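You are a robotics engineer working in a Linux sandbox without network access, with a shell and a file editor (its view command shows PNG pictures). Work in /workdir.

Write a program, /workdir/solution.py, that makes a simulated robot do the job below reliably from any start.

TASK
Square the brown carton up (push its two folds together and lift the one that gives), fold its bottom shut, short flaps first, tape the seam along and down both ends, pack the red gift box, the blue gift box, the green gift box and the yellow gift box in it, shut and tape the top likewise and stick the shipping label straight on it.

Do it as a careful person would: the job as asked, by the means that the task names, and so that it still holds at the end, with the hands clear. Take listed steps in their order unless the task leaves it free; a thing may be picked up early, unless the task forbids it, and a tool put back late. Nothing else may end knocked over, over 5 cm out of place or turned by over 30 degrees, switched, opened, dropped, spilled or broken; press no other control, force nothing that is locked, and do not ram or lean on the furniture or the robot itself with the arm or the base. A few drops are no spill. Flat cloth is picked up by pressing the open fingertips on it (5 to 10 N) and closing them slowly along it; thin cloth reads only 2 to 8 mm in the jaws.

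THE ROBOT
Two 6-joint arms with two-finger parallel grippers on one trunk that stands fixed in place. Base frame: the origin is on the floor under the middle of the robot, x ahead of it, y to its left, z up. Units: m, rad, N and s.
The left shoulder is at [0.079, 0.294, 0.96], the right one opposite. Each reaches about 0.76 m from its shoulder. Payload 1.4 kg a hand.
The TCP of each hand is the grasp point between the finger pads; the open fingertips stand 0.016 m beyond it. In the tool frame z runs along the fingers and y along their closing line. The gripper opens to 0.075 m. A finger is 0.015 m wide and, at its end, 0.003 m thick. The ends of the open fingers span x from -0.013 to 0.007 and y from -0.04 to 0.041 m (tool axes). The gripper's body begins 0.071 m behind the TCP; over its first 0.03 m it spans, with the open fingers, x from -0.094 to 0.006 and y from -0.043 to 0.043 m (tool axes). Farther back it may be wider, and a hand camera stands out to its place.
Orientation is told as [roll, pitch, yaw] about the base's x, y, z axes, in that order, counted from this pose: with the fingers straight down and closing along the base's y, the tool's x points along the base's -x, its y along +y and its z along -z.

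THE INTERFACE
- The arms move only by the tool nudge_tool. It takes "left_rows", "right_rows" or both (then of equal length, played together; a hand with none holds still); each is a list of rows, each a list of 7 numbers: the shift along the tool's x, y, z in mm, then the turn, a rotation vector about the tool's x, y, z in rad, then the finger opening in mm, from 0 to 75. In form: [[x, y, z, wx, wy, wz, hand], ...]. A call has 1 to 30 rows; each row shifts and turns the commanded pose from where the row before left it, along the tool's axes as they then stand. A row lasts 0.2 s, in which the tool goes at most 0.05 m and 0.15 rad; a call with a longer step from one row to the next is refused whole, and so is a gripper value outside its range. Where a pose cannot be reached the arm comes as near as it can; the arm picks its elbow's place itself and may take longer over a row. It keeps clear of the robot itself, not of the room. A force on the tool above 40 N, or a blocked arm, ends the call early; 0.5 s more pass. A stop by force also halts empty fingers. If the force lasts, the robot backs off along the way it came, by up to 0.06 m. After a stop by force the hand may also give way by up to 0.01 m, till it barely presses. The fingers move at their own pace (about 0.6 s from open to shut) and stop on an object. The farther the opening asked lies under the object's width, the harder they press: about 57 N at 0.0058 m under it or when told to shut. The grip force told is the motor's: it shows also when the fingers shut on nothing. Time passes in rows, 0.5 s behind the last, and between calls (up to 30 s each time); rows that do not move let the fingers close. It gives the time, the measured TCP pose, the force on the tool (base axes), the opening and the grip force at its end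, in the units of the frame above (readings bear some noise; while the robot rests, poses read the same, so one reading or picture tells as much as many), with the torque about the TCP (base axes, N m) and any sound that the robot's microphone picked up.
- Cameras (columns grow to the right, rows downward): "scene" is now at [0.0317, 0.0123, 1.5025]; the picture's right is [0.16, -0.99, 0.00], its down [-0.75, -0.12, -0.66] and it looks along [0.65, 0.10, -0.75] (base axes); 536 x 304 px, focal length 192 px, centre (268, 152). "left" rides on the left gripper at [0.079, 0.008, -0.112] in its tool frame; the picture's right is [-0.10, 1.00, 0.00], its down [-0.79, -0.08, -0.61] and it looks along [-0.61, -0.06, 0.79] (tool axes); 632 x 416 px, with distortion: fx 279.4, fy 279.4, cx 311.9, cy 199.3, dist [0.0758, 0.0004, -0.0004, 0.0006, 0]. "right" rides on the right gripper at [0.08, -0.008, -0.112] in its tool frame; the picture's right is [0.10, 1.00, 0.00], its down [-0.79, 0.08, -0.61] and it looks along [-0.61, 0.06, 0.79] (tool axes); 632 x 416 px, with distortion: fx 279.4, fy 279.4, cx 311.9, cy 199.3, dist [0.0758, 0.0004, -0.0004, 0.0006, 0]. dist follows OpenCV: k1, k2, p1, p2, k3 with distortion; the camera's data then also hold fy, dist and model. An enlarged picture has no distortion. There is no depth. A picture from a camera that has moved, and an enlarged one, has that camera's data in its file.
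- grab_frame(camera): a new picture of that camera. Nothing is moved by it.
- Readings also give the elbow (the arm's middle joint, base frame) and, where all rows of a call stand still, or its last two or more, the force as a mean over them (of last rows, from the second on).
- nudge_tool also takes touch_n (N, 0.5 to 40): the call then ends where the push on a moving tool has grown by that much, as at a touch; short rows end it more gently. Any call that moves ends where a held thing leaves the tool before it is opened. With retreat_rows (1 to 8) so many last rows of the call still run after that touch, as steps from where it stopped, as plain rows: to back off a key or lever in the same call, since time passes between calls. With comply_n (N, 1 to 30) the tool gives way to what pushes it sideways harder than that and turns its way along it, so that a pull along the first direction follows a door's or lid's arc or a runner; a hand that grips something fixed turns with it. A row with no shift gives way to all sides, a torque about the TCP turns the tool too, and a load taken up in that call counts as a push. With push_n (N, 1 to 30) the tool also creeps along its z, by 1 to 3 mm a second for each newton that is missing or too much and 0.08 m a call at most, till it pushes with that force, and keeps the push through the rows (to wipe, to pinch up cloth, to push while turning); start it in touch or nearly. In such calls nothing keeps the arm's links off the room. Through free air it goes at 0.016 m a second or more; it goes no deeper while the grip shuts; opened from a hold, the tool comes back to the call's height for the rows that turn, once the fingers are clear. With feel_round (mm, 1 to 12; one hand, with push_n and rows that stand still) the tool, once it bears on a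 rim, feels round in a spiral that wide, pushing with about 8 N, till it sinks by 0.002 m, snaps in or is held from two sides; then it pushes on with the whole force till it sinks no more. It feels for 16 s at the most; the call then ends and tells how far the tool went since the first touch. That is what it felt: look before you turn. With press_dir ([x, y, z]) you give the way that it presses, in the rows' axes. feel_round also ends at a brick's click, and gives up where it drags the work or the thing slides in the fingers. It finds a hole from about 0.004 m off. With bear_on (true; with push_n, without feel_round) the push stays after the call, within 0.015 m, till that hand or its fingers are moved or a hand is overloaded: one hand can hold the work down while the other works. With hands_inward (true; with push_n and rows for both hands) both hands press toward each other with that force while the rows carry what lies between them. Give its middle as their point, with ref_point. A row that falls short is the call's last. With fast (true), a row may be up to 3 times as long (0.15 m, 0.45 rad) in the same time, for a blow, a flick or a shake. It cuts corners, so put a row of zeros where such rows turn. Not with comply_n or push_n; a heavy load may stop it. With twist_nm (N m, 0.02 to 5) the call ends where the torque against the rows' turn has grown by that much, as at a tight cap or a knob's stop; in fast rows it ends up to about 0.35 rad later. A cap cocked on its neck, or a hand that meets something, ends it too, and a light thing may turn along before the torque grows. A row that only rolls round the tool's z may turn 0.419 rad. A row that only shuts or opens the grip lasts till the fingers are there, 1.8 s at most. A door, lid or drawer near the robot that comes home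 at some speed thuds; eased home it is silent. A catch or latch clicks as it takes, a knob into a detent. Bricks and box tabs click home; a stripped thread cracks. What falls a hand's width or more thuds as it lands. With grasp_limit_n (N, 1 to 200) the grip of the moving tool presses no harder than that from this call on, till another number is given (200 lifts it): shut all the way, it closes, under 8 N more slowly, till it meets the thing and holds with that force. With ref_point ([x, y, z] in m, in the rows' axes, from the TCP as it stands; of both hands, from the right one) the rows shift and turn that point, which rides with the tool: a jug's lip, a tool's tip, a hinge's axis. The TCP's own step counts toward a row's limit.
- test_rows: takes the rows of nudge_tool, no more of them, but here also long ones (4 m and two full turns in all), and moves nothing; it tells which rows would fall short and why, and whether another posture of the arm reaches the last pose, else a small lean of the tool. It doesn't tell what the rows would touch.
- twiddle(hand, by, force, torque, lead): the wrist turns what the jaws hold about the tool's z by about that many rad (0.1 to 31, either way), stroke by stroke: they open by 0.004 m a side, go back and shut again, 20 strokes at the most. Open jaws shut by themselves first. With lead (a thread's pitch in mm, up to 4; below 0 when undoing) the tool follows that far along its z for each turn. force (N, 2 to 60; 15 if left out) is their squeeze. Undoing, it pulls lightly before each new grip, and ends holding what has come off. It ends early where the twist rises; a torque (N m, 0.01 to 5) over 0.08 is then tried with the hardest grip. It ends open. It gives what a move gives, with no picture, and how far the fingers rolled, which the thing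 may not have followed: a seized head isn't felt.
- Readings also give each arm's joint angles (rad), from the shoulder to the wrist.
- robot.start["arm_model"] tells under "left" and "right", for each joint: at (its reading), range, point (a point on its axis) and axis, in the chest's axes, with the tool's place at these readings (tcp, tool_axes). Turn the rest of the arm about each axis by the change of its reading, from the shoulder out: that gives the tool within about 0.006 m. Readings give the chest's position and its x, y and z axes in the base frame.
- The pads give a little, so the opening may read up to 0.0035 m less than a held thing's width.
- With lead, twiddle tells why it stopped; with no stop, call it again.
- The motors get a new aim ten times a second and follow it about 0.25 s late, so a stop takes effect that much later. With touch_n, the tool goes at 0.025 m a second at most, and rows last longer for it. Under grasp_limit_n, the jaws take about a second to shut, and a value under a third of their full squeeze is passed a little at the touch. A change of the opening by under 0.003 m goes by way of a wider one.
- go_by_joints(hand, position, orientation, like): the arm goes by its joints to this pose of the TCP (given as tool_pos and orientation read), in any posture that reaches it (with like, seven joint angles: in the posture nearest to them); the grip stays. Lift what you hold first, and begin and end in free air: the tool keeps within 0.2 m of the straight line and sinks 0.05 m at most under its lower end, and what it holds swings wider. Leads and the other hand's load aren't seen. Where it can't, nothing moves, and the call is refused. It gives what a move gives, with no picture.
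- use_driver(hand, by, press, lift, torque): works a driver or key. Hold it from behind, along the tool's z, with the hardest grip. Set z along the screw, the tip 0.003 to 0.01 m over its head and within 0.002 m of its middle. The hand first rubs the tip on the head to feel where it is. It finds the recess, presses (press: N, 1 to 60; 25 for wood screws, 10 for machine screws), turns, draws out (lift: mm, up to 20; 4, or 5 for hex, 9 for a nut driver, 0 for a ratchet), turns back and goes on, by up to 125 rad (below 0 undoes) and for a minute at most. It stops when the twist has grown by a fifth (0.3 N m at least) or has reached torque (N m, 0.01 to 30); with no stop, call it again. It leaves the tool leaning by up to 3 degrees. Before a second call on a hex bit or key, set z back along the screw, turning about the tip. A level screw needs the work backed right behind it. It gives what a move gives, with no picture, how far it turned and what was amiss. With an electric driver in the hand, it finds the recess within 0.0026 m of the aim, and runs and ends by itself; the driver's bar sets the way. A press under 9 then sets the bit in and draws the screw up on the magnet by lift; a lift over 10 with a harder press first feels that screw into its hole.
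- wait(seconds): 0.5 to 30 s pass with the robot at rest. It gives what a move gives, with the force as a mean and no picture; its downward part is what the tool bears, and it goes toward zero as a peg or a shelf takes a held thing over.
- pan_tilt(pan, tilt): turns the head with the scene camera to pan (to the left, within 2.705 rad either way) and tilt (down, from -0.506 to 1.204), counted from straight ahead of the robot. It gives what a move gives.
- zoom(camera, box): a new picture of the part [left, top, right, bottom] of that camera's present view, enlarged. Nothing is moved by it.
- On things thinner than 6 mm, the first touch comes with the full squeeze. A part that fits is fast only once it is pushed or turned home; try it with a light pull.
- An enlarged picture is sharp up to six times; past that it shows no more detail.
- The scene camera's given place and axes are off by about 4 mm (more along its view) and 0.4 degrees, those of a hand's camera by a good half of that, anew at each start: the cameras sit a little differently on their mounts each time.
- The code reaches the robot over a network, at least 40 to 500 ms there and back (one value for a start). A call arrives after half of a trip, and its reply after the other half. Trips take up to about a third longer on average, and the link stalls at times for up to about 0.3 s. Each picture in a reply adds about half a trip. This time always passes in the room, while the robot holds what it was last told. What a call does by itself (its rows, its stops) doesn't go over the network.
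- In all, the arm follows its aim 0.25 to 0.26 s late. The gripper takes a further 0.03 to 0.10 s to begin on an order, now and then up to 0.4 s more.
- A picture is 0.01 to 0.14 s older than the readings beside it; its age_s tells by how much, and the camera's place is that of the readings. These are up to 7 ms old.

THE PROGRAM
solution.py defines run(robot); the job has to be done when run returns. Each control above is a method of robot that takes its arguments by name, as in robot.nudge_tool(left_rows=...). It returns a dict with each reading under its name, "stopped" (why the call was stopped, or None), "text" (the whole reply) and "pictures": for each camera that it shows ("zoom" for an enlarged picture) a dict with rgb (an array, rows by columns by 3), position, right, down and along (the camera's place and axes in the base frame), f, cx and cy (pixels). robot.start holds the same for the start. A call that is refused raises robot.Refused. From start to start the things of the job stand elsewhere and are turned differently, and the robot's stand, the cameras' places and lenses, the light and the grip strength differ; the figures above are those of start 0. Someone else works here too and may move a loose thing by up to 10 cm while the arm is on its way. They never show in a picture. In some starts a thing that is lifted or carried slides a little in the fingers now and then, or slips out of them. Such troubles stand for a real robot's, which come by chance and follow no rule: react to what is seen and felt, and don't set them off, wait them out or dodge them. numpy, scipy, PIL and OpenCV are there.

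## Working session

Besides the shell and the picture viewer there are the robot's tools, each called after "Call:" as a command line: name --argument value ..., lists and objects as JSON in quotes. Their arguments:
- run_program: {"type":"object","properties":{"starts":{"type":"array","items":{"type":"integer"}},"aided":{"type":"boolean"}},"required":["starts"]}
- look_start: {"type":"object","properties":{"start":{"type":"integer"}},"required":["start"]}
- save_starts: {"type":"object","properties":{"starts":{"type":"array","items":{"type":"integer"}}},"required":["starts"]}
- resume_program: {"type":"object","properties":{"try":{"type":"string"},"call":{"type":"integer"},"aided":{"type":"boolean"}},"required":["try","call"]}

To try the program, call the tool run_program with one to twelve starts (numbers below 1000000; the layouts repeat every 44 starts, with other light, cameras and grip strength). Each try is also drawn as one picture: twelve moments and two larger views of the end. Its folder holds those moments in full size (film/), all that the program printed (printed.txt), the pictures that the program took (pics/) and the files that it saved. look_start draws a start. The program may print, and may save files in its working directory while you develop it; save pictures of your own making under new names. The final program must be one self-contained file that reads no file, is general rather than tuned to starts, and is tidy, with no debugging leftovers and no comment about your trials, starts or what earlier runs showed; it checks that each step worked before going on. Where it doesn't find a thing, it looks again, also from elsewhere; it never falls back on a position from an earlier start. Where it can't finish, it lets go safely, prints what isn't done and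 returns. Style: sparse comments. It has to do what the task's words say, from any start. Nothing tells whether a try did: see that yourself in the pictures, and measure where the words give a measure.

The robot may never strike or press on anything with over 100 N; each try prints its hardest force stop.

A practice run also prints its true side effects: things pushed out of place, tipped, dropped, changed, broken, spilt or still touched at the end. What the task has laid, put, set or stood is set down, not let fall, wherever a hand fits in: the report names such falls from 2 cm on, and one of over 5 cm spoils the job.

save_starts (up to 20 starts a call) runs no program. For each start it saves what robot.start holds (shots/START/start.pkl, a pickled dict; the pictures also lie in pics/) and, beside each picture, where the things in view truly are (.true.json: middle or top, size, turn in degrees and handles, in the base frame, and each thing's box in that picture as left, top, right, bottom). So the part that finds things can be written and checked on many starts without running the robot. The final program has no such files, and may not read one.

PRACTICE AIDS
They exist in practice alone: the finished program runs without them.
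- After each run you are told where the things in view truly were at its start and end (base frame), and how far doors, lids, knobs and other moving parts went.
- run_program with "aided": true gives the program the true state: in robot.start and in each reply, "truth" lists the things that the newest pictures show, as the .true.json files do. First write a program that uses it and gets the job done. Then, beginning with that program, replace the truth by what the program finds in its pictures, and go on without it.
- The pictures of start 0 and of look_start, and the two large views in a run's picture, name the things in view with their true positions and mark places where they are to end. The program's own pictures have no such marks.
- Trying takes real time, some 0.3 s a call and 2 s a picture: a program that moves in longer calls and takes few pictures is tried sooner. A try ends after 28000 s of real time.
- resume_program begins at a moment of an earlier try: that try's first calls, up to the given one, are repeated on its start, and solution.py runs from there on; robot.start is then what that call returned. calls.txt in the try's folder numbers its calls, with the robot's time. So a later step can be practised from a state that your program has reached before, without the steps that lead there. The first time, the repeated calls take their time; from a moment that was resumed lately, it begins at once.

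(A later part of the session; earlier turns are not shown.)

```bash
cd /workdir && cat src/p5_job.py src/p6_gifts.py
```

```text
# ---------------------------------------------------------------- the bench

PARK = both(lambda s: pose([0.33, 0.36 * SIDE[s], 1.17], rot(Y, -60) @ DOWN))


class Bench(Body):
    """The robot with what it knows of the things on the table."""

    def __init__(self, robot):
        super().__init__(robot)
        self.eyes = Eyes(robot, self)
        self.flat = self.box = self.gun = self.label = self.place = None
        self.gifts, self.leaflet = {}, []
        self.upper, self.lower, self.corner = OPEN, OPEN, 90

    def carton(self):
        return [apply(self.flat, FLAT_BLOCK)] if self.box is None else list(apply(self.box, carton_parts(self.upper, self.lower)))

    def fittings(self):
        return [*apply(self.gun, GUN_BLOCKS), apply(self.label, FEEDER), *self.leaflet]

    def things(self, but=None):
        return self.fittings() + [apply(T, GIFT_BLOCK) for colour, T in self.gifts.items() if colour != but]

    def park(self, *sides):
        away = {s: PARK[s] for s in sides or [s for s, arm in self.arms.items() if not arm.push.any()] if apart(self.arms[s].goal, PARK[s])[0] > 0.03}
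        if away:
            self.hop(TABLE + (0.15 if self.box is None else 0.3), **away)

    def find(self, name, finder, colour, z, size, last=None):
        """Looks where a thing was, then at each patch of its colour, then again with the head turned."""
        found = None if last is None else finder(self.eyes.zoom(last[:3, 3], size))
        for pan in (0, 0.45, -0.45):
            if found is None:
                self.park()
                self.eyes.face(pan)
                spots = [p for p in (blob.mean(0) for blob in self.eyes.scene.blobs(colour, z)) if near_robot(p)]
                found = next((T for p in spots[:6] if (T := finder(self.eyes.zoom(p, size))) is not None), None)
                if pan:
                    self.eyes.face()
        if found is None:
            raise Trouble(f"the {name} is not to be seen")
        return found

    def find_flat(self):
        self.flat = self.find("carton", flat_in, "card", TABLE, 0.23, self.flat)
        return self.flat

    def find_gun(self):
        self.gun = self.find("tape gun", gun_in, "red", GUN_HEIGHT, 0.21, self.gun)

    def find_label(self):
        self.label = self.find("label", label_in, "paper", LABEL_HEIGHT, 0.1, self.label)

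    def find_gift(self, colour):
        finder = lambda view: gift_in(view, colour, where=lambda T: room(T[None, :3, 3], apply(self.gun, GUN_BLOCKS)) > 0.01)
        self.gifts[colour] = self.find(colour + " gift box", finder, "whole " + colour, TABLE + 0.016, 0.07, self.gifts.get(colour))
        return self.gifts[colour]

    def find_box(self, hands_free=True):
        look = lambda border: carton_in(self.eyes.zoom(np.concatenate(self.carton()), border), self.box, self.upper, self.lower)
        found = look(0.03) or look(0.13)
        if found is None and hands_free:
            found = self.find("carton", lambda view: carton_in(view, self.box, self.upper, self.lower), "card", self.box[2, 3], 0.27)
        if found is not None:
            self.box, self.corner, self.seen_flaps = found
        return found is not None

    def survey(self):
        self.find_flat()
        self.flat = self.eyes.calibrate_head(self.eyes.zoom(apply(self.flat, FLAT)), self.flat)
        for arm, other in ((self.left, self.right), (self.right, self.left)):
            if not any(self.calibrate(arm, other) for _ in range(3)):
                raise Trouble(f"the {arm.side} hand's camera does not agree with the head's")
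        self.find_gun()
        self.home = self.gun
        self.find_label()
        for colour in COLOURS:
            self.find_gift(colour)
        self.leaflet = leaflet_in(self.eyes.scene, self.things() + self.carton())
        self.front, self.wall = table_edges_in(self.eyes.scene, np.array([T[:3, 3] for T in self.gifts.values()]))
        self.choose_place()

    def calibrate(self, arm, other):
        flat, views = self.flat, []
        for T in viewpoints(arm, flat[:3, 3], arm_balls(other.side, other.at, 75)):
            self.swing(**{arm.side: T}, rest=2)
            views.append(self.eyes.look(arm.side))
        self.park(arm.side)
        return apart(flat, self.find_flat())[0] < 0.004 and self.eyes.calibrate_arm(arm, views, flat)

    def choose_place(self):
        area = np.concatenate([grid((-0.122, 0.122), (-0.185, 0.185), 0.03), grid((-0.03, 0.06), (-0.27, -0.185), 0.03)])

        def cost(T):
            free = min(room(apply(T, area), self.fittings()) - 0.025, room(apply(T, area), self.leaflet) - 0.05)
            return 1.5 * abs(T[0, 3] - 0.42) + abs(T[1, 3] + 0.07) + 10 * max(0, -free)

        self.place = min((level(x, y, TABLE, 0) for x in np.arange(0.37, 0.44, 0.01) for y in np.arange(-0.09, 0.1, 0.01)), key=cost)


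# ---------------------------------------------------------------- gift boxes

def hold_of(pitch, along=0.0, roll=0.0, flip=0):
    return pose(R=rot(Z, flip)) @ tip([along, 0, 0.003], rot(X, roll) @ rot(Y, pitch) @ DOWN)


# Pitch and place of the hold, and the berth along and across the carton, that leave room for the hand and its camera.
BERTHS = {"red": ((-20, -0.012), 0.063, 1), "blue": ((-20, -0.012), 0.063, -1),
          "green": ((5, 0.02), -0.032, 1), "yellow": ((5, 0.02), -0.032, -1)}
HOLDS = sorted(itertools.product(range(-40, 41, 10), (0, -0.018, 0.018), (0, -8, 8), (0, 180)),
               key=lambda h: abs(h[0] + 8) + 1500 * abs(h[1]) + 4 * abs(h[2]))
FINGER_ROOM = grid((-0.045, 0.045), (-0.06, 0.06), count=6)
CARRY = TABLE + 0.085


class Packer(Bench):
    def fits_hand(self, hand, colour, jaw=75):
        if self.left.margin(hand, shifted(hand, 0.05 * Z)) < 0.05:
            return False
        spheres = arm_balls("left", hand, jaw)
        return (min(spheres[:, 2] - spheres[:, 3]) > TABLE + 0.002 and max(spheres[:, 1] + spheres[:, 3]) < self.wall
                and room(spheres, self.things(colour) + self.carton()[1:]) > 0.002)

    def packing_hold(self, colour, T):
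        holds = ((*BERTHS[colour][0], roll, flip) for roll in (0, -6, 6) for flip in (0, 180))
        return next((hold for hold in holds if self.fits_hand(T @ hold_of(*hold), colour)), None)

    def ready(self, colour, T):
        return apply(T, GIFT_BLOCK)[:, 1].min() > self.place[1, 3] + 0.28 and self.packing_hold(colour, T) is not None

    def free_spots(self, colour):
        """Places at the left of the table where a gift box may wait, the outermost first."""
        xs = np.arange(max(0.28, self.front + 0.06), 0.55, 0.015)
        ys = np.arange(min(0.52, self.wall - 0.075), self.place[1, 3] + 0.31, -0.015)
        others = self.things(colour) + self.carton()
        fingers = [apply(T, FINGER_ROOM) for c, T in self.gifts.items() if c != colour]
        spots = sorted(itertools.product(xs, ys, (0, -30, -60, -90)), key=lambda s: -abs(s[0] - xs.mean()) - 0.7 * s[1] - s[2] / 2000)
        for x, y, yaw in spots:
            T = level(x, y, TABLE + GIFT[2] / 2, yaw)
            if (room(apply(T, FINGER_ROOM), others) > 0.008 and all(room(f, [apply(T, GIFT_BLOCK)]) > 0.004 for f in fingers)
                    and all(self.ready(colour, slid(T, d)) for d in ((0.008, 0.008, 0), (0, -0.008, 0)))):
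                yield T

    def shifting_hold(self, colour, T, spot=None):
        return next((hold for hold in HOLDS if self.fits_hand(T @ hold_of(*hold), colour)
                     and (spot is None or self.fits_hand(spot @ hold_of(*hold[:2]), colour))), None)

    def travel_height(self):
        return TABLE + 0.12 if self.box is None else np.max(self.carton(), (0, 1))[2] + 0.06

    def pick(self, colour, choose):
        """Takes a gift box up with the hold that choose gives for it. Gives that hold, or None."""
        T, arm = self.gifts[colour], self.left
        if (hold := choose(T)) is None:
            return None
        self.hop(self.travel_height(), left=arm.eased(shifted(T @ hold_of(*hold), 0.07 * Z), 0.03), jaw=75, rest=2, grasp_limit_n=200)
        seen = gift_in(self.eyes.look("left"), colour, where=lambda other: apart(other, T)[0] < 0.06)
        seen = self.find_gift(colour) if seen is None else seen
        seen = self.gifts[colour] = level(*seen[:3, 3], yaw_of(T) + wrap(yaw_of(seen) - yaw_of(T), 180))
        hand = seen @ hold_of(*hold)
        if apart(seen, T)[0] > 0.018 or apart(seen, T)[1] > 8 or apart(arm.goal, hand)[0] > 0.1:
            return None
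        self.move(left=shifted(hand, 0.03 * Z), speed=0.08, exact=True)
        self.settle("left")
        self.move(left=hand, speed=0.04, exact=True)
        if not 48 < self.grip("left", 0, grasp_limit_n=35) < 62:
            self.grip("left", 75, grasp_limit_n=200)
        self.move(left=arm.eased(raised(hand, CARRY), 0.03), speed=0.08)
        return hold if self.holds_gift() else None

    def holds_gift(self):
        return 48 < self.left.width < 62

    def put(self, hand, jaw):
        self.move(left=hand, speed=0.04)
        self.move(left=shifted(hand, -0.002 * Z), speed=0.02, push={"left": -2 * Z}, rest=2)
        self.grip("left", jaw, grasp_limit_n=200)
        self.move(left=shifted(hand, 0.04 * Z), speed=0.06)

    def shift(self, colour):
        """Sets a gift box on a free spot. Tells whether there was a way to try."""
        for spot in itertools.islice(self.free_spots(colour), 0, 24, 4):
            if apart(spot, self.gifts[colour])[0] < 0.025 and self.ready(colour, self.gifts[colour]):
                break
            if self.shifting_hold(colour, self.gifts[colour], spot):
                hold = self.pick(colour, lambda T: self.shifting_hold(colour, T, spot))
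                if hold:
                    hand = spot @ hold_of(*hold[:2])
                    self.hop(CARRY if self.box is None else self.travel_height(), left=raised(hand, CARRY), speed=0.12)
                    if self.holds_gift():
                        self.put(hand, 75)
                        self.gifts[colour] = spot
                self.park()
                self.find_gift(colour)
                return True
        return False

    def pull(self, colour):
        """Draws a gift box nearer with the fingers hooked over its far edge. Tells whether there was a way to try."""
        T, others = self.gifts[colour], self.things(colour) + self.carton()
        if norm(T[:2, 3] - [0.06, 0.3]) < 0.48 or self.shifting_hold(colour, T):
            return False
        heading = deg(np.arctan2(T[1, 3] - 0.3, T[0, 3] - 0.06))
        twist = wrap(heading - yaw_of(T), 180)
        edge = max(apply(T, GIFT / 2 * [(1, 0, 1), (-1, 0, 1), (0, 1, 1), (0, -1, 1)]), key=lambda p: unit((p - T[:3, 3])[:2]) @ [cos(heading), sin(heading)])
        hooks = (pose(edge, rot(Z, heading) @ rot(Y, -lean)) @ tip([0.005 if spin else 0.01, 0, -0.016], rot(Z, spin) @ DOWN)
                 for lean in range(30, 71, 5) for spin in (0, -90, 90))
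        hook = next((H for H in hooks if self.fits_hand(H, colour, 0) and self.left.margin(shifted(H, 0.012 * H[:3, 2])) > 0.03), None)
        for length, aside in itertools.product((0.14, 0.1, 0.07, 0.04), np.sign(twist) * vec(15, 0, 35, -20) if hook is not None else ()):
            way = [-s * length * vec(cos(heading + aside), sin(heading + aside), 0) for s in np.linspace(0.25, 1, 4)]
            if self.left.margin(shifted(hook, way[-1])) > 0.03 and all(
                    room(apply(T, FINGER_ROOM * [0.9, 0.5, 1]) + d, others) > 0.008 and self.fits_hand(shifted(hook, d), colour, 0) for d in way):
                self.hop(self.travel_height(), left=shifted(hook, 0.03 * Z), jaw=0, exact=True)
                self.move(left=hook, speed=0.03, exact=True)
                self.move(left=[shifted(hook, d) for d in way], speed=0.04)
                self.gifts[colour] = shifted(T, way[-1])
                self.park()
                self.find_gift(colour)
                return True
        return False

    def clear_gifts(self):
        for _ in range(16):
            waiting = sorted((c for c in self.gifts if not self.ready(c, self.gifts[c])), key=lambda c: -self.gifts[c][1, 3])
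            in_the_way = (c for c in sorted(self.gifts, key=lambda c: -self.gifts[c][1, 3]) if c not in waiting and any(
                apart(self.gifts[c], self.gifts[w])[0] < 0.14 or self.shifting_hold(w, self.gifts[w]) for w in waiting))
            if not (any(map(self.shift, waiting)) or any(map(self.pull, waiting)) or any(map(self.shift, in_the_way))):
                return

    def stow(self, colour, hold):
        _, along, wall = BERTHS[colour]
        frame = level(*self.box[:2, 3], TABLE + 2 * BOARD + GIFT[2] / 2, wrap(yaw_of(self.box) + 90, 180) - 90)
        hand = lambda share, up: frame @ pose([along, share * wall * 0.04, up], rot(X, share * wall * 12)) @ hold_of(*hold[:2])
        over, within = (self.left.eased(hand(0, up), 0.05) for up in (0.19, 0.12))
        self.left.bear(1.5)
        self.hop(self.travel_height(), left=over, speed=0.15, exact=True)
        if self.holds_gift() and self.move(left=[within, hand(0.3, 0.08)], speed=0.06):
            for share in (1, 1.12, 1.24):
                self.move(left=hand(share, 0.048), speed=0.04, exact=True)
                self.move(left=hand(share, 0.008), speed=0.03, exact=True)
                if self.left.miss[2] < 0.009:
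                    break
            self.left.bear()
            self.send({"left": [[0.0] * 6 + [jaw] for jaw in (50.0, 54.0, 58.0, 62.0)]})
            self.move(left=hand(share, 0.008) @ pose(-0.03 * Z), speed=0.04, jaw=62)
            self.move(left=[hand(0.3, 0.065), within], jaw=40)
        self.left.bear()
        self.hop(self.travel_height(), left=over, jaw=75, rest=2, grasp_limit_n=200)

    def is_packed(self, colour):
        view = self.eyes.look("left")
        inside = view.cover([apply(self.box, block((-0.105, -0.07, -0.02), (0.105, 0.07, 0.02)))])
        return not self.holds_gift() and np.sum(view.tint("whole " + colour) & inside) > 300

    def pack(self, colour):
        for _ in range(6):
            self.park()
            self.find_box()
            if not self.packing_hold(colour, self.find_gift(colour)):
                self.clear_gifts()
            if hold := self.pick(colour, lambda T: self.packing_hold(colour, T)):
                self.stow(colour, hold)
                if self.is_packed(colour):
                    del self.gifts[colour]
                    return
        raise Trouble(f"the {colour} gift box does not go into the carton")
```

```bash
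cd /workdir && cat src/p7_fold.py
```

```text
# ---------------------------------------------------------------- folding

LYING, BOTTOM_UP, ON_END, UPRIGHT = TABLE + vec(0.0785, 0.121, 0.1135, 0.0475)


class Folder(Packer):
    def bring_flat(self):
        for _ in range(9):
            self.park()
            flat = self.find_flat()
            if apart(flat, self.place)[0] < 0.012 and apart(flat, self.place)[1] < 4:
                return
            shift, twist = (self.place - flat)[:2, 3], np.clip(-yaw_of(flat), -45, 45)

            def hand(side, s, up=0.0):
                frame = level(*(flat[:2, 3] + s * shift), TABLE + 0.011 + up, twist * (s ** 1.5 - 0.5))
                spot = apply(frame, 0.095 * SIDE[side] * Y)
                return self.arms[side].eased(resting(spot, rot(X, -20 * SIDE[side]) @ rot(Y, np.interp(spot[0], (0.33, 0.55), (0, -35))) @ DOWN))

            self.hop(TABLE + 0.15, **both(lambda side: hand(side, 0, 0.025)), jaw=0)
            self.move(**both(lambda side: hand(side, 0)), speed=0.04, push=both(lambda side: -2 * Z))
            self.rub(3, **both(lambda side: [hand(side, s) for s in np.linspace(0, 1, 3 + int(norm(shift) / 0.03 + abs(twist) / 15))[1:]]), speed=0.04)
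            self.move(**both(lambda side: hand(side, 1, 0.03)), speed=0.06)
            self.flat = slid(flat, (*shift, twist))
        raise Trouble("the flat carton does not slide to the work place")

    def raise_fold(self, force):
        """The left hand stands against one fold; the right pushes the other toward it and lifts it."""
        F, R = self.flat, self.flat[:3, :3]
        stop = lambda y, z: F @ tip([0, y, z], rot(X, -35) @ DOWN)
        lifter = lambda y, z: F @ tip([0, y, z], rot(X, 30) @ DOWN)
        felt = lambda: [apply(inv(F), arm.end) for arm in (self.left, self.right)]

        def lift(angles, speed):
            pushes = np.interp(angles, (7, 20, 40, 60, 80), (force, 0.74 * force, 9, 4, 0))
            self.move(left=self.left.goal, right=[lifter(fold + 0.148 * (1 - cos(a)), 0.001 + 0.135 * sin(a)) for a in angles], speed=speed,
                      push={"left": [R @ vec(0, -0.7 * f * cos(a), -12) for f, a in zip(pushes, angles)],
                            "right": [R @ rot(X, -a) @ vec(0, f, 1.5) for f, a in zip(pushes, angles)]})
            return norm(self.right.miss) < 0.035

        self.hop(TABLE + 0.15, left=stop(0.203, 0.025), right=lifter(-0.207, 0.025), jaw={"left": 0, "right": 11}, exact=True)
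        self.move(left=stop(0.203, 0), right=lifter(-0.207, 0.002), speed=0.03, push=both(lambda side: -2 * Z), rest=1)
        (_, _, left_z), (_, _, right_z) = felt()
        self.move(left=[stop(0.2, left_z + 0.003), stop(0.186, left_z + 0.002)], right=[lifter(y, right_z) for y in (-0.203, -0.194)],
                  speed=0.02, push={"left": [0 * Y, R @ -Y], "right": [0 * Y, R @ Y]}, rest=1)
        self.move(left=stop(felt()[0][1], left_z), push={"left": R @ vec(0, -2, -12)})
        self.move(left=self.left.goal, right=[lifter(-0.194, right_z)] * 5, rest=2,
                  push={"left": R @ vec(0, -4, -12), "right": [R @ vec(0, f, -1) for f in range(3, 8)]})
        fold = felt()[1][1]
        self.move(left=self.left.goal, right=[lifter(fold, right_z)] * 6,
                  push={"left": [R @ vec(0, -0.7 * f, -12) for f in np.linspace(9, force, 6)], "right": [R @ vec(0, f, -1) for f in np.linspace(9, force, 6)]})
        return norm(self.right.miss) < 0.025 and lift((7, 12, 20), 0.025) and lift((30, 40, 50, 60), 0.04) and lift((70, 80, 90), 0.05)

    def overbend(self):
        """Leans the walls over the other way, so that they spring back to square."""
        F, pivot = self.flat, vec(0, -0.037, 0.003)
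        wall = lambda a, off=0.003: F @ tip(pivot + rot(X, -a) @ vec(0, -0.135, -off), rot(X, 30) @ DOWN)
        top = lambda a, up=0.0: F @ tip(pivot + vec(0, 0.06, 0.004 + up) + rot(X, -a) @ vec(0, -0.147, 0), rot(X, -35) @ DOWN)
        self.move(left=[F @ tip([0, y, z], rot(X, -35) @ DOWN) for y, z in ((0.2, 0.025), (0.215, 0.06), (0.28, 0.11), (0.28, 0.19))])
        self.move(left=top(118, 0.045), right=[wall(a) for a in (100, 110, 116)])
        self.move(left=[top(118), top(125)], speed=0.04)
        self.move(right=F @ tip([0, -0.14, 0.14], rot(X, 30) @ DOWN))
        self.move(left=[top(135), top(142)], speed=0.04, rest=20)
        self.move(left=[top(a) for a in (135, 125, 115, 105)] + [top(105, 0.04)], speed=0.06)

    def square(self):
        for force in (21, 24, 26, 19, 26):
            self.bring_flat()
            self.clear_gifts()
            if self.raise_fold(force):
                self.overbend()
                self.box = self.flat @ pose([0, 0.07, LYING - TABLE], axes(-X, Y))
                self.park()
                self.find_box()
                return
            self.move(**both(lambda side: shifted(self.arms[side].goal, vec(0, 0.01 * SIDE[side], 0.05))), speed=0.06)
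        raise Trouble("the carton does not open")

    def roll(self, axis, yaw):
        """Holds the carton by two walls, tips it forward by a quarter turn and sets it down with this axis at the given yaw."""
        B = self.box
        across = B[:3, axis] * np.sign(B[1, axis])
        start = level(*B[:3, 3], deg(np.arctan2(across[1], across[0])) - 90)
        corners = apply(inv(start), np.concatenate(self.carton()))
        end = level(*self.stand(), 0, yaw - 90)

        def frame(angle, up):
            T = blend(start, end, angle / 90) @ pose(R=rot(Y, angle))
            return shifted(T, (TABLE + up - apply(T, corners)[:, 2].min()) * Z)

        def hand(side, style, angle, up=0.0, out=0.003):
            (lean, swing), s = style, SIDE[side]
            d = rot(Y, -swing - max(0, angle - sweep)) @ -Z
            return frame(angle, up) @ tip(s * (HALF[axis] + BOARD + out) * Y, axes(sin(lean) * d - cos(lean) * s * Y, d))

        def hands(angles, **where):
            return both(lambda s: [hand(s, styles[s][1], a, **where) for a in angles])

        def carry(angles, up, force, **options):
            self.move(**hands(angles, up=up), push=both(lambda s: [-force * SIDE[s] * frame(a, 0)[:3, 1] for a in angles]), **options)

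        def ease(side, style):
            poses = [hand(side, style, a) for a in (30, 60, sweep)] + [hand(side, style, a, out=o) for a in (0, 90) for o in (0, 0.03)]
            return min(0.2, self.arms[side].margin(*poses)) - (style[0] - 35) / 400, style

        # Where the wrists cannot turn all the way, the carton turns the rest between the fingertips as it is set down.
        for sweep in (90, 84, 78, 72, 66):
            styles = both(lambda s: max(ease(s, style) for style in itertools.product((35, 42, 50, 58), range(30, 76, 5))))
            if min(styles.values())[0] > 0.05:
                break
        clear = lambda angle, up: both(lambda s: [self.arms[s].eased(T, 0.06) for u in up for T in hands([angle], up=u, out=0.04)[s]])
        self.swing(**clear(0, (0.09, 0) if self.left.goal[2, 3] > 1 else (0,)), jaw=55)
        self.move(**hands([0]), speed=0.04)
        carry([0], 0, 12, rest=2)
        carry(np.linspace(0, sweep, 10), 0.018, 12, speed=0.08, spin=22)
        carry([sweep], 0, 8, speed=0.03)
        carry([90], -0.004, 4, speed=0.03, rest=2)
        self.move(**hands([90]), rest=1)
        self.move(**clear(90, (0,)), speed=0.05)
        self.box = frame(90, 0) @ inv(start) @ B
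        self.box[:3, :3] = end[:3, :3] @ np.round(end[:3, :3].T @ self.box[:3, :3])
        self.find_box()

    def stand(self):
        return np.minimum(self.place[:2, 3] + [0, 0.05], [1, 0.04])

    def turn_bottom_up(self):
        self.roll(0, 90)

    def turn_over(self):
        self.roll(1, 95)
        self.roll(1, 105)
        self.box, self.upper, self.lower = self.box @ pose(R=rot(Y, 180)), OPEN, SHUT
        self.park()
        self.find_box()

    def turn_across(self):
        """Turns the open carton by one long flap until its seam runs from left to right."""
        hold = tip([0, HALF[1] + BOARD / 2, HINGE[1] + FLAP - 0.024], rot(Y, -38) @ DOWN)
        start, goal = self.box, level(np.clip(self.front + 0.06, 0.38, 0.41), 0.055, UPRIGHT, 90)
        self.swing(right=shifted(start @ hold, 0.06 * Z), jaw=45, exact=True)
        self.move(right=start @ hold, speed=0.05, exact=True)
        self.grip("right", 0)
        self.move(right=[blend(start, goal, s) @ hold for s in np.linspace(0, 1, 9)[1:]], speed=0.06, spin=20, exact=True)
        self.grip("right", 45)
        self.move(right=shifted(goal @ hold, 0.06 * Z))
        self.box = goal
        self.park()
        self.find_box()

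    def crease_short_flaps(self, most):
        B = slid(self.box, (0, 0, -90))

        def hands(angles, off=0.006):
            return both(lambda s: [self.arms[s].eased(B @ tip(
                vec(0, SIDE[s] * 0.1118, HINGE[0]) + rot(X, SIDE[s] * a) @ vec(0, SIDE[s] * off, 0.055),
                axes(rot(X, -SIDE[s] * np.interp(a, (0, 60, 135), (50, 40, 20))) @ -Z, SIDE[s] * Y)), 0.03) for a in angles])

        self.swing(**hands([0], 0.06), jaw=0)
        self.move(**hands([0], 0.02), speed=0.08)
        self.move(**hands([0, 15, 30, 45]), speed=0.04)
        self.move(**hands(np.linspace(60, most, 7)), speed=0.05, rest=40)
        self.move(**hands([125, 100, 75, 55]), speed=0.08)
        self.upper = vec(80, 0, 80, 0)

    def wedge(self, z):
        return self.left.eased(self.box @ tip([0, 0.048, z], rot(X, -12) @ axes(-Z, Y)), 0.03)

    def turn_for_taping(self):
        """Wedges the left fingers between the short flaps, which holds both down, and turns the carton by them."""
        self.move(**both(lambda s: self.arms[s].eased(shifted(self.arms[s].goal, vec(0, 0.08 * SIDE[s], 0.06)))))
        self.park("right")
        self.find_box()
        self.swing(left=self.wedge(0.14), jaw=45)
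        self.move(left=self.wedge(0.052), speed=0.06, exact=True)
        self.grip("left", 66)
        self.move(left=self.wedge(0.028), speed=0.02, rest=1)
        self.move(left=self.wedge(0.028), jaw=min(self.left.width + 0.8, 62.8), push={"left": -4 * Z}, rest=4)
        goal = level(0.4, -0.01, BOTTOM_UP, 17) if self.box[2, 3] > LYING else level(0.41, 0, UPRIGHT, 21)
        self.upper = vec(90, 0, 90, 0)
        for _ in range(3):
            if apart(self.box, goal)[0] > 0.007 or apart(self.box, goal)[1] > 2:
                hold = inv(self.box) @ self.left.goal
                self.move(left=[blend(self.box, goal, s) @ hold for s in np.linspace(0, 1, 8)[1:]], speed=0.06, spin=20, push={"left": -3 * Z}, exact=True)
                self.box = goal
                self.find_box(hands_free=False)

    def on_flap(self, side, inward, up, tilt=45, along=0.0):
        s = SIDE[side]
        return self.arms[side].eased(self.box @ tip([along, s * (0.0767 - inward), HINGE[1] + up], rot(X, -s * tilt) @ rot(Y, 14 * s - 18) @ DOWN))

    def on_edge(self, side, angle, up=0.0):
        return self.on_flap(side, FLAP * sin(angle) + 0.014, FLAP * cos(angle) + up, 60, -0.03 * (side == "left"))

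    def fold_long_flap(self, side, angles, rest=0):
        """Leads a long flap over by pressing on its edge, which also keeps the carton from sliding."""
        def push(angle):
            down = min(9.0, 4 / max(sin(angle), 0.01))
            return self.box[:3, :3] @ vec(0, -SIDE[side] * (4 - down * sin(angle)) / cos(angle), -down)

        if angles[0] == 0:
            self.move(**{side: self.on_edge(side, 0, 0.018)})
            self.move(**{side: self.on_edge(side, 0)}, speed=0.03, push={side: -9 * Z})
        self.move(**{side: [self.on_edge(side, a) for a in angles[1:]]}, speed=0.03, push={side: [push(a) for a in angles[1:]]}, rest=rest)
        if self.arms[side].miss[2] > 0.017:
            raise Trouble("a long flap does not fold")

    def straddle(self, up):
        return self.left.eased(self.box @ resting([-0.005, 0, HINGE[1] + 0.002 + up], rot(Z, -45) @ rot(Y, -50) @ DOWN))

    def fold_long_flaps(self):
        self.swing(right=self.on_flap("right", -0.04, 0.1, 60), jaw=0)
        self.fold_long_flap("right", (0, 10, 20, 30, 40, 48))
        self.grip("left", 50)
        self.move(left=[shifted(self.left.goal, 0.05 * Z), self.wedge(0.145)])
        self.swing(left=[self.on_flap("left", -0.04, 0.115), self.on_flap("left", -0.04, 0.1, 60, -0.03)], jaw=0)
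        self.fold_long_flap("right", (48, 60, 70, 80, 88), rest=20)
        self.move(right=[self.on_edge("right", 65), self.on_edge("right", 45, 0.015), self.on_flap("right", 0.04, 0.06, along=0.055)], speed=0.08)
        self.move(right=[self.on_flap("right", *at, along=0.055) for at in ((0.037, 0.03), (0.043, 0.005))], speed=0.04, push={"right": [-2 * Z, -7 * Z]})
        self.upper = vec(90, 0, 90, 90)
        self.find_box(hands_free=False)
        self.fold_long_flap("left", (0, 10, 20, 30, 40, 50, 60, 70, 80, 86), rest=20)
        self.move(left=[self.on_edge("left", 65), self.on_edge("left", 45, 0.015)], speed=0.08)
        self.swing(left=self.straddle(0.07), jaw=75)
        self.move(left=self.straddle(0), speed=0.04, push={"left": -10 * Z}, rest=2)
        self.swing(right=[self.on_flap("right", 0, 0.06), self.on_flap("right", -0.1, 0.06)])
        self.upper = SHUT
        self.park("right")
        self.find_box(hands_free=False)
```

```bash
cd /workdir && cat src/p8_tape.py src/p8z_label.py src/p9_job.py; cat dev/debug.py; cat dev/mk.sh dev/x7.py dev/n.sh
```

```text
# ---------------------------------------------------------------- taping

GRASP = vec(-0.04, -0.018, 0)
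END = HALF[0] + BOARD
ROLLER_RADIUS = 0.0125


class Taper(Folder):
    def hold_gun(self, hold):
        self.hold = hold
        self.right.bear(3.8, apply(inv(hold), 0.015 * X), apply(inv(hold), ROLLER))

    def holds_gun(self):
        return 15 < self.right.width < 32

    def take_gun(self):
        arm, holds = self.right, [tip(GRASP - 0.02 * Z, rot(Y, -lean) @ DOWN) for lean in (22, 17, 12, 7)]
        self.find_gun()
        hold = next((H for H in holds if arm.margin(self.gun @ H) > 0.03), holds[-1])
        hand = self.gun @ hold
        self.swing(right=shifted(hand, 0.08 * Z), jaw=60, exact=True, grasp_limit_n=200)
        self.eyes.look("right")
        self.move(right=hand, speed=0.05, exact=True)
        self.settle("right")
        self.grip("right", 0)
        self.hold_gun(hold)
        self.move(right=shifted(hand, 0.1 * Z), speed=0.06)
        self.eyes.look("right")

    def gun_aloft(self):
        return shifted(self.gun @ self.hold, vec(0.42, -0.38, TABLE + 0.26) - self.gun[:3, 3])

    def put_gun_back(self):
        hand = self.home @ self.hold
        self.swing(right=[self.gun_aloft(), shifted(hand, 0.1 * Z)], speed=0.15)
        self.move(right=shifted(hand, 0.015 * Z), speed=0.06, exact=True)
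        self.move(right=hand, speed=0.02)
        self.right.bear()
        self.move(right=hand, push={"right": -1 * Z}, rest=3)
        self.grip("right", 60)
        self.move(right=shifted(hand, 0.08 * Z), speed=0.06)

    def see_gun(self):
        """Takes from one picture how the gun sits in the hand and where the carton stands."""
        T = self.right.at @ inv(self.hold)
        view = self.eyes.zoom(np.concatenate([*apply(T, GUN_BLOCKS), *self.carton()]), 0.015)
        view.hidden |= cv2.dilate(view.cover(apply(T, GUN_BLOCKS)), None, iterations=8)
        found = carton_in(view, self.box, self.upper, self.lower)
        if found is not None:
            self.box = found[0]
        view.hidden = view.blank()
        view.hide(arm_balls("left", self.left.at, self.left.width))
        seen = held_gun_in(view, T, GRASP)
        if seen is not None:
            self.hold_gun(inv(seen) @ self.right.at)
        return seen is not None, found is not None

    def seam(self):
        """The middle of the shut flaps, with x toward the robot."""
        return level(*apply(self.box, (HINGE[1] + BOARD / 2) * Z), yaw_of(self.box) + 180)

    def gun_pose(self, u, w, pitch, skew=0):
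        return self.seam() @ pose([u, 0, w] + self.felt, rot(Z, skew) @ axes(Y, vec(-cos(pitch), 0, -sin(pitch)))) @ pose(-ROLLER)

    def gun_fits(self, gun):
        hand = gun @ self.hold
        return (self.right.margin(hand) > 0.08 and room(arm_balls("right", hand, 22)[:-15], TRUNK + [RIGHT_SHOULDER]) > 0.01
                and room(apply(gun, np.linspace(HANDLE[:4], HANDLE[4:], 5).reshape(-1, 3)), TRUNK) > 0.012)

    def gun_at(self, u, w, pitch):
        """The hand's pose that puts the roller so far along the seam and so high, with the pitch as near as the arm allows."""
        changes = sorted(itertools.product(range(-20, 21, 2), range(-6, 7, 2)), key=lambda c: c[0] ** 2 + 3 * c[1] ** 2)
        guns = (self.gun_pose(u, w, pitch + more, skew) for more, skew in changes)
        return next(filter(self.gun_fits, guns), self.gun_pose(u, w, pitch)) @ self.hold

    def run_roller(self, slope, press, stations):
        """Presses the roller along a face of the carton, mending its way at each station. Gives how often the tape was heard to rip."""
        arm, R, self.heard = self.right, self.seam()[:3, :3], ""
        along, _, out = rot(Y, slope).T
        for u, w, pitch in stations:
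            arm.goal = arm.at
            self.move(right=self.gun_at(u + ROLLER_RADIUS * out[0], w + ROLLER_RADIUS * out[2], pitch), speed=0.02, spin=12, rest=1,
                      push={"right": R @ (self.drag[0] * along + self.drag[1] * Y - press * out)})
            miss = arm.miss @ R
            self.drag = np.clip(self.drag - vec(50 * miss @ along, 35 * miss[1]), -2.5, 2.5)
            self.felt = np.clip(self.felt + 0.7 * (miss @ out) * out, [-0.025, 0, -0.012], [0.025, 0, 0.012])
            if "snap" in self.heard:
                break
        return self.heard.count("rip")

    def fly_roller(self, *stations):
        self.right.goal, self.drag = self.right.at, np.zeros(2)
        self.move(right=[self.right.goal] + [self.gun_at(*station) for station in stations], speed=0.04, spin=20, exact=True)

    def bear_down(self, force, along=0.0):
        self.move(left=self.left.goal, push={"left": self.seam()[:3, :3] @ vec(along, 0, -force)})

    def tape_far_end(self):
        self.fly_roller((-0.15, 0.02, 62), (-0.14, -0.046, 76))
        self.bear_down(13, -2.5)
        rips = self.run_roller(-90, 5.5, [(-END, w, 76) for w in (-0.048, -0.044, -0.037, -0.029, -0.02, -0.011)])
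        on_wall = self.right.at
        self.bear_down(10)
        self.fly_roller((-0.135, -0.005, 72), (-0.135, 0.025, 66))
        self.see_gun()
        self.felt[0] = np.clip(apply(inv(self.seam()) @ on_wall, self.right.push_at)[0] + END + ROLLER_RADIUS - 0.006, -0.008, 0.008)
        return rips

    def tape_top(self):
        stations = lambda *places: [(u, 0, np.interp(u, (-0.1, 0, 0.1), (64, 48, 40))) for u in places]
        behind = lambda up, out=0.0: self.left.eased(self.box @ resting([0.06, 0.01 + out, HINGE[1] + 0.002 + up], rot(X, -40) @ axes(-Z, Y)))
        self.fly_roller((-0.097, 0.025, 64))
        rips = self.run_roller(0, 6.5, stations(-0.097, -0.085))
        self.move(left=[self.straddle(0.01), shifted(self.straddle(0.03), vec(-0.02, 0.02, 0))], speed=0.05)
        self.swing(left=[shifted(self.straddle(0.04), vec(-0.05, 0.14, 0)), behind(0.04, 0.13)], jaw=40)
        self.see_gun()
        self.felt[0] = 0
        rips += self.run_roller(0, 6.5, stations(*np.linspace(-0.068, 0.04, 7)))
        self.move(left=behind(0.02))
        self.move(left=behind(0), push={"left": -8 * Z}, speed=0.04)
        self.see_gun()
        return rips + self.run_roller(0, 6.5, stations(0.058, 0.075, 0.09, 0.103))

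    def tape_near_end(self):
        self.fly_roller((0.11, 0.02, 38), (0.135, 0.012, 38), (0.135, -0.008, 38))
        self.bear_down(13, 2)
        rips = self.run_roller(90, 5.5, [(END, w, 38) for w in np.linspace(-0.006, -0.05, 6)])
        for pitch in range(46, 67, 4):
            if "snap" not in self.heard:
                self.run_roller(90, 5, [(END, -0.05, pitch)])
        cut = "snap" in self.heard
        self.bear_down(12)
        self.fly_roller((0.15, -0.045, 52), (0.15, 0.04, 42))
        return rips, cut

    def tape_seam(self):
        self.felt = vec(0, 0, 0.008)
        self.take_gun()
        self.swing(right=[self.gun_aloft(), self.gun_at(-0.15, 0.04, 55)], speed=0.15, exact=True)
        self.see_gun()
        note("  RIPS", self.tape_far_end(), self.tape_top(), self.tape_near_end())
        self.move(left=shifted(self.left.goal, 0.04 * Z), speed=0.05)
        self.park("left")
        self.move(right=self.gun_at(0, 0.08, 40))
        self.put_gun_back()
        self.park()
        self.find_box()


# ---------------------------------------------------------------- the label

PINCH = vec(-0.042, 0, 0)


def pinch(T, tilt, back=0.0, up=0.0):
    return T @ tip(PINCH + [-back, 0, up], rot(Y, tilt) @ axes(X, -Y))


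class Labeller(Taper):
    def take_label(self):
        self.find_label()
        T = self.label
        self.hop(TABLE + 0.21, right=pinch(T, 18, 0.05, 0.01), jaw=40, exact=True)
        self.eyes.look("right")
        self.move(right=pinch(T, 18, 0, 0.005), speed=0.03, exact=True)
        self.grip("right", 0)
        self.move(right=[pinch(T, 18, 0.03, 0.02), pinch(T, 20, 0.06, 0.09)], speed=0.03)
        self.eyes.look("right")

    def label_place(self):
        return self.box @ pose([0, -0.031, HINGE[1] + BOARD / 2])

    def dab(self, x, y, up=0.0):
        return self.label_place() @ resting([x, y, up], rot(X, -35) @ axes(-Z, Y))

    def stick_label(self):
        self.find_box()
        self.take_label()
        T = self.label_place()
        self.hop(TABLE + 0.2, right=pinch(T, 22, -0.015, 0.085), speed=0.12, exact=True)
        self.spy("hover")
        self.move(right=pinch(T, 22, -0.015, 0.052), speed=0.03)
        self.move(right=[pinch(T, 27, -0.007, 0.033), pinch(T, 32, -0.003, 0.016)], speed=0.02, exact=True)
        self.hop(TABLE + 0.2, left=self.dab(0.028, 0, 0.02), jaw=35)
        self.move(left=self.dab(0.028, 0), speed=0.03, push={"left": -5 * Z}, rest=2)
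        self.grip("right", 12)
        self.move(right=pinch(T, 32, 0.03, 0.02), speed=0.015)
        self.move(right=pinch(T, 40, 0.04, 0.08))
        self.park("right")
        self.move(left=self.dab(0.028, 0, 0.015), speed=0.04)
        for x, y in itertools.product((0.028, -0.028), (0, -0.026, 0.026)):
            self.move(left=[self.dab(x, y, up) for up in (0.015, 0, 0, 0.015)], speed=0.04, push={"left": [0 * Z, -5 * Z, -7 * Z, 0 * Z]})
        self.park("left")
        self.spy("done")


class Job(Labeller):
    def steps(self):
        return [("survey", self.survey), ("clear", self.clear_gifts), ("square", self.square), ("roll", self.turn_bottom_up),
                ("short", lambda: self.crease_short_flaps(148)), ("wedge", self.turn_for_taping), ("long", self.fold_long_flaps),
                ("tape", self.tape_seam), ("over", self.turn_over), ("across", self.turn_across),
                *((colour, lambda colour=colour: self.pack(colour)) for colour in COLOURS),
                ("short2", lambda: (self.park(), self.find_box(), self.crease_short_flaps(130))), ("wedge2", self.turn_for_taping), ("long2", self.fold_long_flaps),
                ("tape2", self.tape_seam), ("label", self.stick_label)]


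# ================================================================ development only
import pickle, os, inspect, copy, time as _time
np.set_printoptions(precision=4, suppress=True, linewidth=170)
def note(*a):
    with open('notes.txt', 'a') as f: print(*a, file=f)
def dump(name, o):
    with open(name, 'ab') as f: pickle.dump(o, f)
def fm(v, k=1000): return '(' + ' '.join(f'{x * k:.0f}' for x in v) + ')'
def caller():
    skip = {'hop', 'rub', 'carry', 'lift', 'send', 'move', 'swing', 'settle', 'grip', 'caller', 'call', '_send', '_view', 'look', 'zoom', 'view', '<lambda>', '<dictcomp>', 'both'}
    f = inspect.currentframe()
    while f.f_code.co_name in skip: f = f.f_back
    return f'{f.f_code.co_name}:{f.f_lineno}'
def true_box(truth):
    T = {t['name'].replace('brown carton', '').strip(): t for t in truth}
    W = dict(left=vec(-.1118, 0, 0), right=vec(.1118, 0, 0), front=vec(0, .0767, 0), back=vec(0, -.0767, 0))
    P, Q = [], []
    for n, w in W.items():
        k = '' if n == 'front' else n + ' wall'
        if k in T: P.append(w); Q.append(T[k]['centre'])
        for e, s in (('top', 1), ('bottom', -1)):
            if f'{n} {e} flap' in T: P.append(w + s * Z * (.042 if w[0] else .0455)); Q.append(T[f'{n} {e} flap']['pivot'])
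    if len(P) < 3: return None
    P, Q = np.array(P), np.array(Q)
    if np.linalg.svd(P - P.mean(0))[1][1] < .01: return None
    R = Rotation.align_vectors(Q - Q.mean(0), P - P.mean(0))[0].as_matrix()
    return pose(Q.mean(0) - R @ P.mean(0), R)
def brief(truth):
    B = true_box(truth); T = {t['name'].replace('brown carton ', ''): t for t in truth}
    o = '' if B is None else f'B{fm(B[:3, 3])} y{wrap(yaw_of(B) - 30, 180) + 30 if abs(B[2, 0]) < .7 else wrap(deg(np.arctan2(B[1, 2], B[0, 2])), 180):.0f} t{deg(np.arccos(np.clip(B[2, 2], -1, 1))):.0f}'
    w = [T[k]['now'] for k in ('left wall', 'right wall') if k in T]
    if w: o += f' w{w[0]:.0f}'
    for e in ('bottom', 'top'):
        a = [T.get(f'{n} {e} flap') for n in ('left', 'right', 'front', 'back')]
        if any(t and abs(t['now']) > 2 for t in a): o += f' {e[0]}[' + ' '.join(f"{t['now']:.0f}" if t else '-' for t in a) + ']'
    return o
class Spy:
    def __init__(s, robot):
        s._r = robot; s.start = robot.start; s.Refused = robot.Refused; s.last = robot.start; s.calls = 0; s.time = robot.start.get('time', 0)
    def __getattr__(s, n):
        def call(**k):
            r = getattr(s._r, n)(**k); s.calls += 1; s.last = r; s.time = r.get('time', s.time)
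            for l in r['text'].split('\n') if n in ('nudge_tool', 'wait') else ():
                if l and not l.startswith(('time', 'left_', 'right_', 'chest', 'head', 'left joints allow', 'right joints allow', 'stops so far', 'heard')): note('   >', l[:200])
            return r
        return call
    truth = property(lambda s: {t['name']: t for t in s.last.get('truth', [])})
SPY = None
def spy(robot):
    global SPY
    SPY = Spy(robot); return SPY
class _P(pickle.Pickler):
    def persistent_id(s, o):
        if o is SPY: return 'SPY'
        if isinstance(o, type) and globals().get(o.__name__) is o and o.__name__ != 'Rotation': return o.__name__
class _U(pickle.Unpickler):
    def persistent_load(s, n): return globals()[n]
def save_state(job, k):
    r = SPY.wait(seconds=0.5)
    with open(f"state_{r['time']:.2f}_{r['left_tool_pos'][0]:.3f}.pkl", 'wb') as f: _P(f).dump((k, SPY.calls, job))
def load_state(start):
    import glob
    f = sorted(glob.glob(f"/workdir/runs/*/state_*.pkl"), key=lambda f: (round(abs(float(f[:-4].split('_')[-2]) - start['time']) + 50 * abs(float(f[:-4].split('_')[-1]) - start['left_tool_pos'][0]), 2), -os.path.getmtime(f)))[0]
    k, SPY.calls, job = _U(open(f, 'rb')).load(); note('resumed', f, start['time'])
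    return k, job
def run(robot, upto=99):
    robot = spy(robot)
    first, job = load_state(robot.start) if robot.start['time'] > 1 else (0, Job(robot))
    first = FIRST or first
    for k, (name, step) in list(enumerate(job.steps()))[first:UPTO]:
        if k > first: save_state(job, k)
        note(f'== {k} {name} @{SPY.calls} {SPY.time:.0f}s')
        try: step()
        except Exception as e:
            import traceback
            note('FAILED', name, repr(e), '' if isinstance(e, Trouble) else traceback.format_exc()); print('FAILED', name, e)
            job.eyes.zoom(vec(.43, 0, .8), .25); return
    if UPTO > first: save_state(job, min(UPTO, len(job.steps())))
    note(f'== end @{SPY.calls} {SPY.time:.0f}s'); after(job)
UPTO, FIRST = 99, 0
def after(job): pass
def _patch():
    send, view = Body.send, Eyes.view
    def _send(self, rows, **o):
        ok = send(self, rows, **o); out = []
        for s in rows:
            a = self.arms[s]
            out.append(f"{s[0]}{fm(a.end)} e{fm(a.end - apply(a.goal, a.push_at))} F{fm(a.force, 1)} w{a.width:.0f}")
        t = SPY.last.get('truth', []); c = caller()
        if self.right.weight > 3 and 'right' in rows and 'roller' in c:
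            G = inv(self.seam()) @ self.right.at @ inv(self.hold); g, s = true_gun(t), true_seam(t)
            out = [f"{fm(apply(G, ROLLER))} p{deg(np.arctan2(-G[2, 0], -G[0, 0])):.0f} d{fm(self.drag, 10)} T" + (fm(apply(inv(s) @ g, ROLLER)) if g is not None and s is not None else '')]
        if c.startswith('stow') and (B := true_box(t)) is not None:
            F = level(*B[:2, 3], .763, wrap(yaw_of(B) + 90, 180) - 90)
            out += [k['name'][0] + fm(apply(inv(F), k['centre'])) + f"t{k['tilt']}" for k in t if k['name'].endswith('gift box') and not k['name'].startswith('goal') and norm((k['centre'] - B[:3, 3])[:2]) < .13]
        h = [l[7:] for l in SPY.last['text'].split('\n') if l.startswith('heard')]
        note(f' #{SPY.calls} {c}', ' '.join(out), brief(t), *h)
        dump('moves.pkl', dict(call=SPY.calls, time=SPY.time, by=caller(), arms={s: dict(a.__dict__) for s, a in self.arms.items()}, truth=SPY.last.get('truth', []), rows=rows))
        return ok
    def _view(self, picture, camera):
        v = view(self, picture, camera)
        dump('views.pkl', dict(call=SPY.calls, by=caller(), camera=camera, picture=picture, white=self.white[camera], T=v.T, hidden=np.packbits(v.hidden), arms={s: dict(a.__dict__) for s, a in self.body.arms.items()}, truth=SPY.last.get('truth', [])))
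        return v
    Body.send, Eyes.view = _send, _view
_patch()
def after(job): job.eyes.look('left')
_fb=Bench.find_box
def fb(s,*a,**k):
    ok=_fb(s,*a,**k); T=true_box(SPY.last.get('truth',[]))
    note('   box',ok,fm(s.box[:3,3]),f'{yaw_of(s.box):.0f} c{s.corner:.0f}',fm(s.seen_flaps,1) if ok else '','|',brief(SPY.last.get('truth',[]))); return ok
Bench.find_box=fb
_f=Bench.find
def ff(s,name,*a,**k):
    T=_f(s,name,*a,**k)
    if isinstance(T,np.ndarray): note('   found',name,fm(T[:3,3]),f'{yaw_of(T):.0f}')
    return T
Bench.find=ff
def true_gun(truth):
    g={t['name']:t for t in truth}.get('red tape gun')
    if g:
        c=np.array(g['centre']); z=vec(sin(g['yaw'])*sin(g['tilt']),-cos(g['yaw'])*sin(g['tilt']),cos(g['tilt']))
        d=c-g['handles'][0]; up=deg(np.arcsin(d[2]/norm(d)))-10.8*sin(g['tilt']); x=vec(cos(g['yaw'])*cos(up),sin(g['yaw'])*cos(up),sin(up))
        side=unit(np.cross(x,Z)); k=np.clip(cos(g['tilt'])/cos(up),-1,1)
        return pose(c,axes(side*np.sqrt(1-k*k)+np.cross(side,x)*k,x))
def true_seam(truth):
    B=true_box(truth)
    return None if B is None else level(*B[:2,3],B[2,3]+.04725,wrap(yaw_of(B)-30,180)+210)
def _lab(job,tag):
    job.eyes.look('right'); l=SPY.truth.get('shipping label'); job.eyes.zoom(job.label_place()[:3,3],.08); l=SPY.truth.get('shipping label',l); S=true_seam(SPY.last.get('truth',[]))
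    if l and S is not None: note('  ##',tag,fm(apply(inv(S),l['centre'])),'yaw',round(wrap(l['yaw']+90-yaw_of(S),180)),l['tilt'],l['foot_top_z'])
Job.spy=_lab
#!/bin/bash
# mk.sh extra files...: builds solution.py
cd /workdir; cat src/p*.py dev/debug.py "$@" > solution.py
def after(job): pass
# n.sh from-pattern [to-pattern] [run]
cd /workdir; R=$(ls -d runs/${3:-*}* | tail -1); sed -n "/${1:-.}/,/${2:-NEVER}/p" $R/notes.txt | grep -v "${X:-NEVER}" | sed 's/ t\[[-0-9 ]*\]\($\| [a-z]\)/&/; s/t180 //; s/run_roller/run/; s/fly_roller/fly/' | cut -c1-${W:-170}
```

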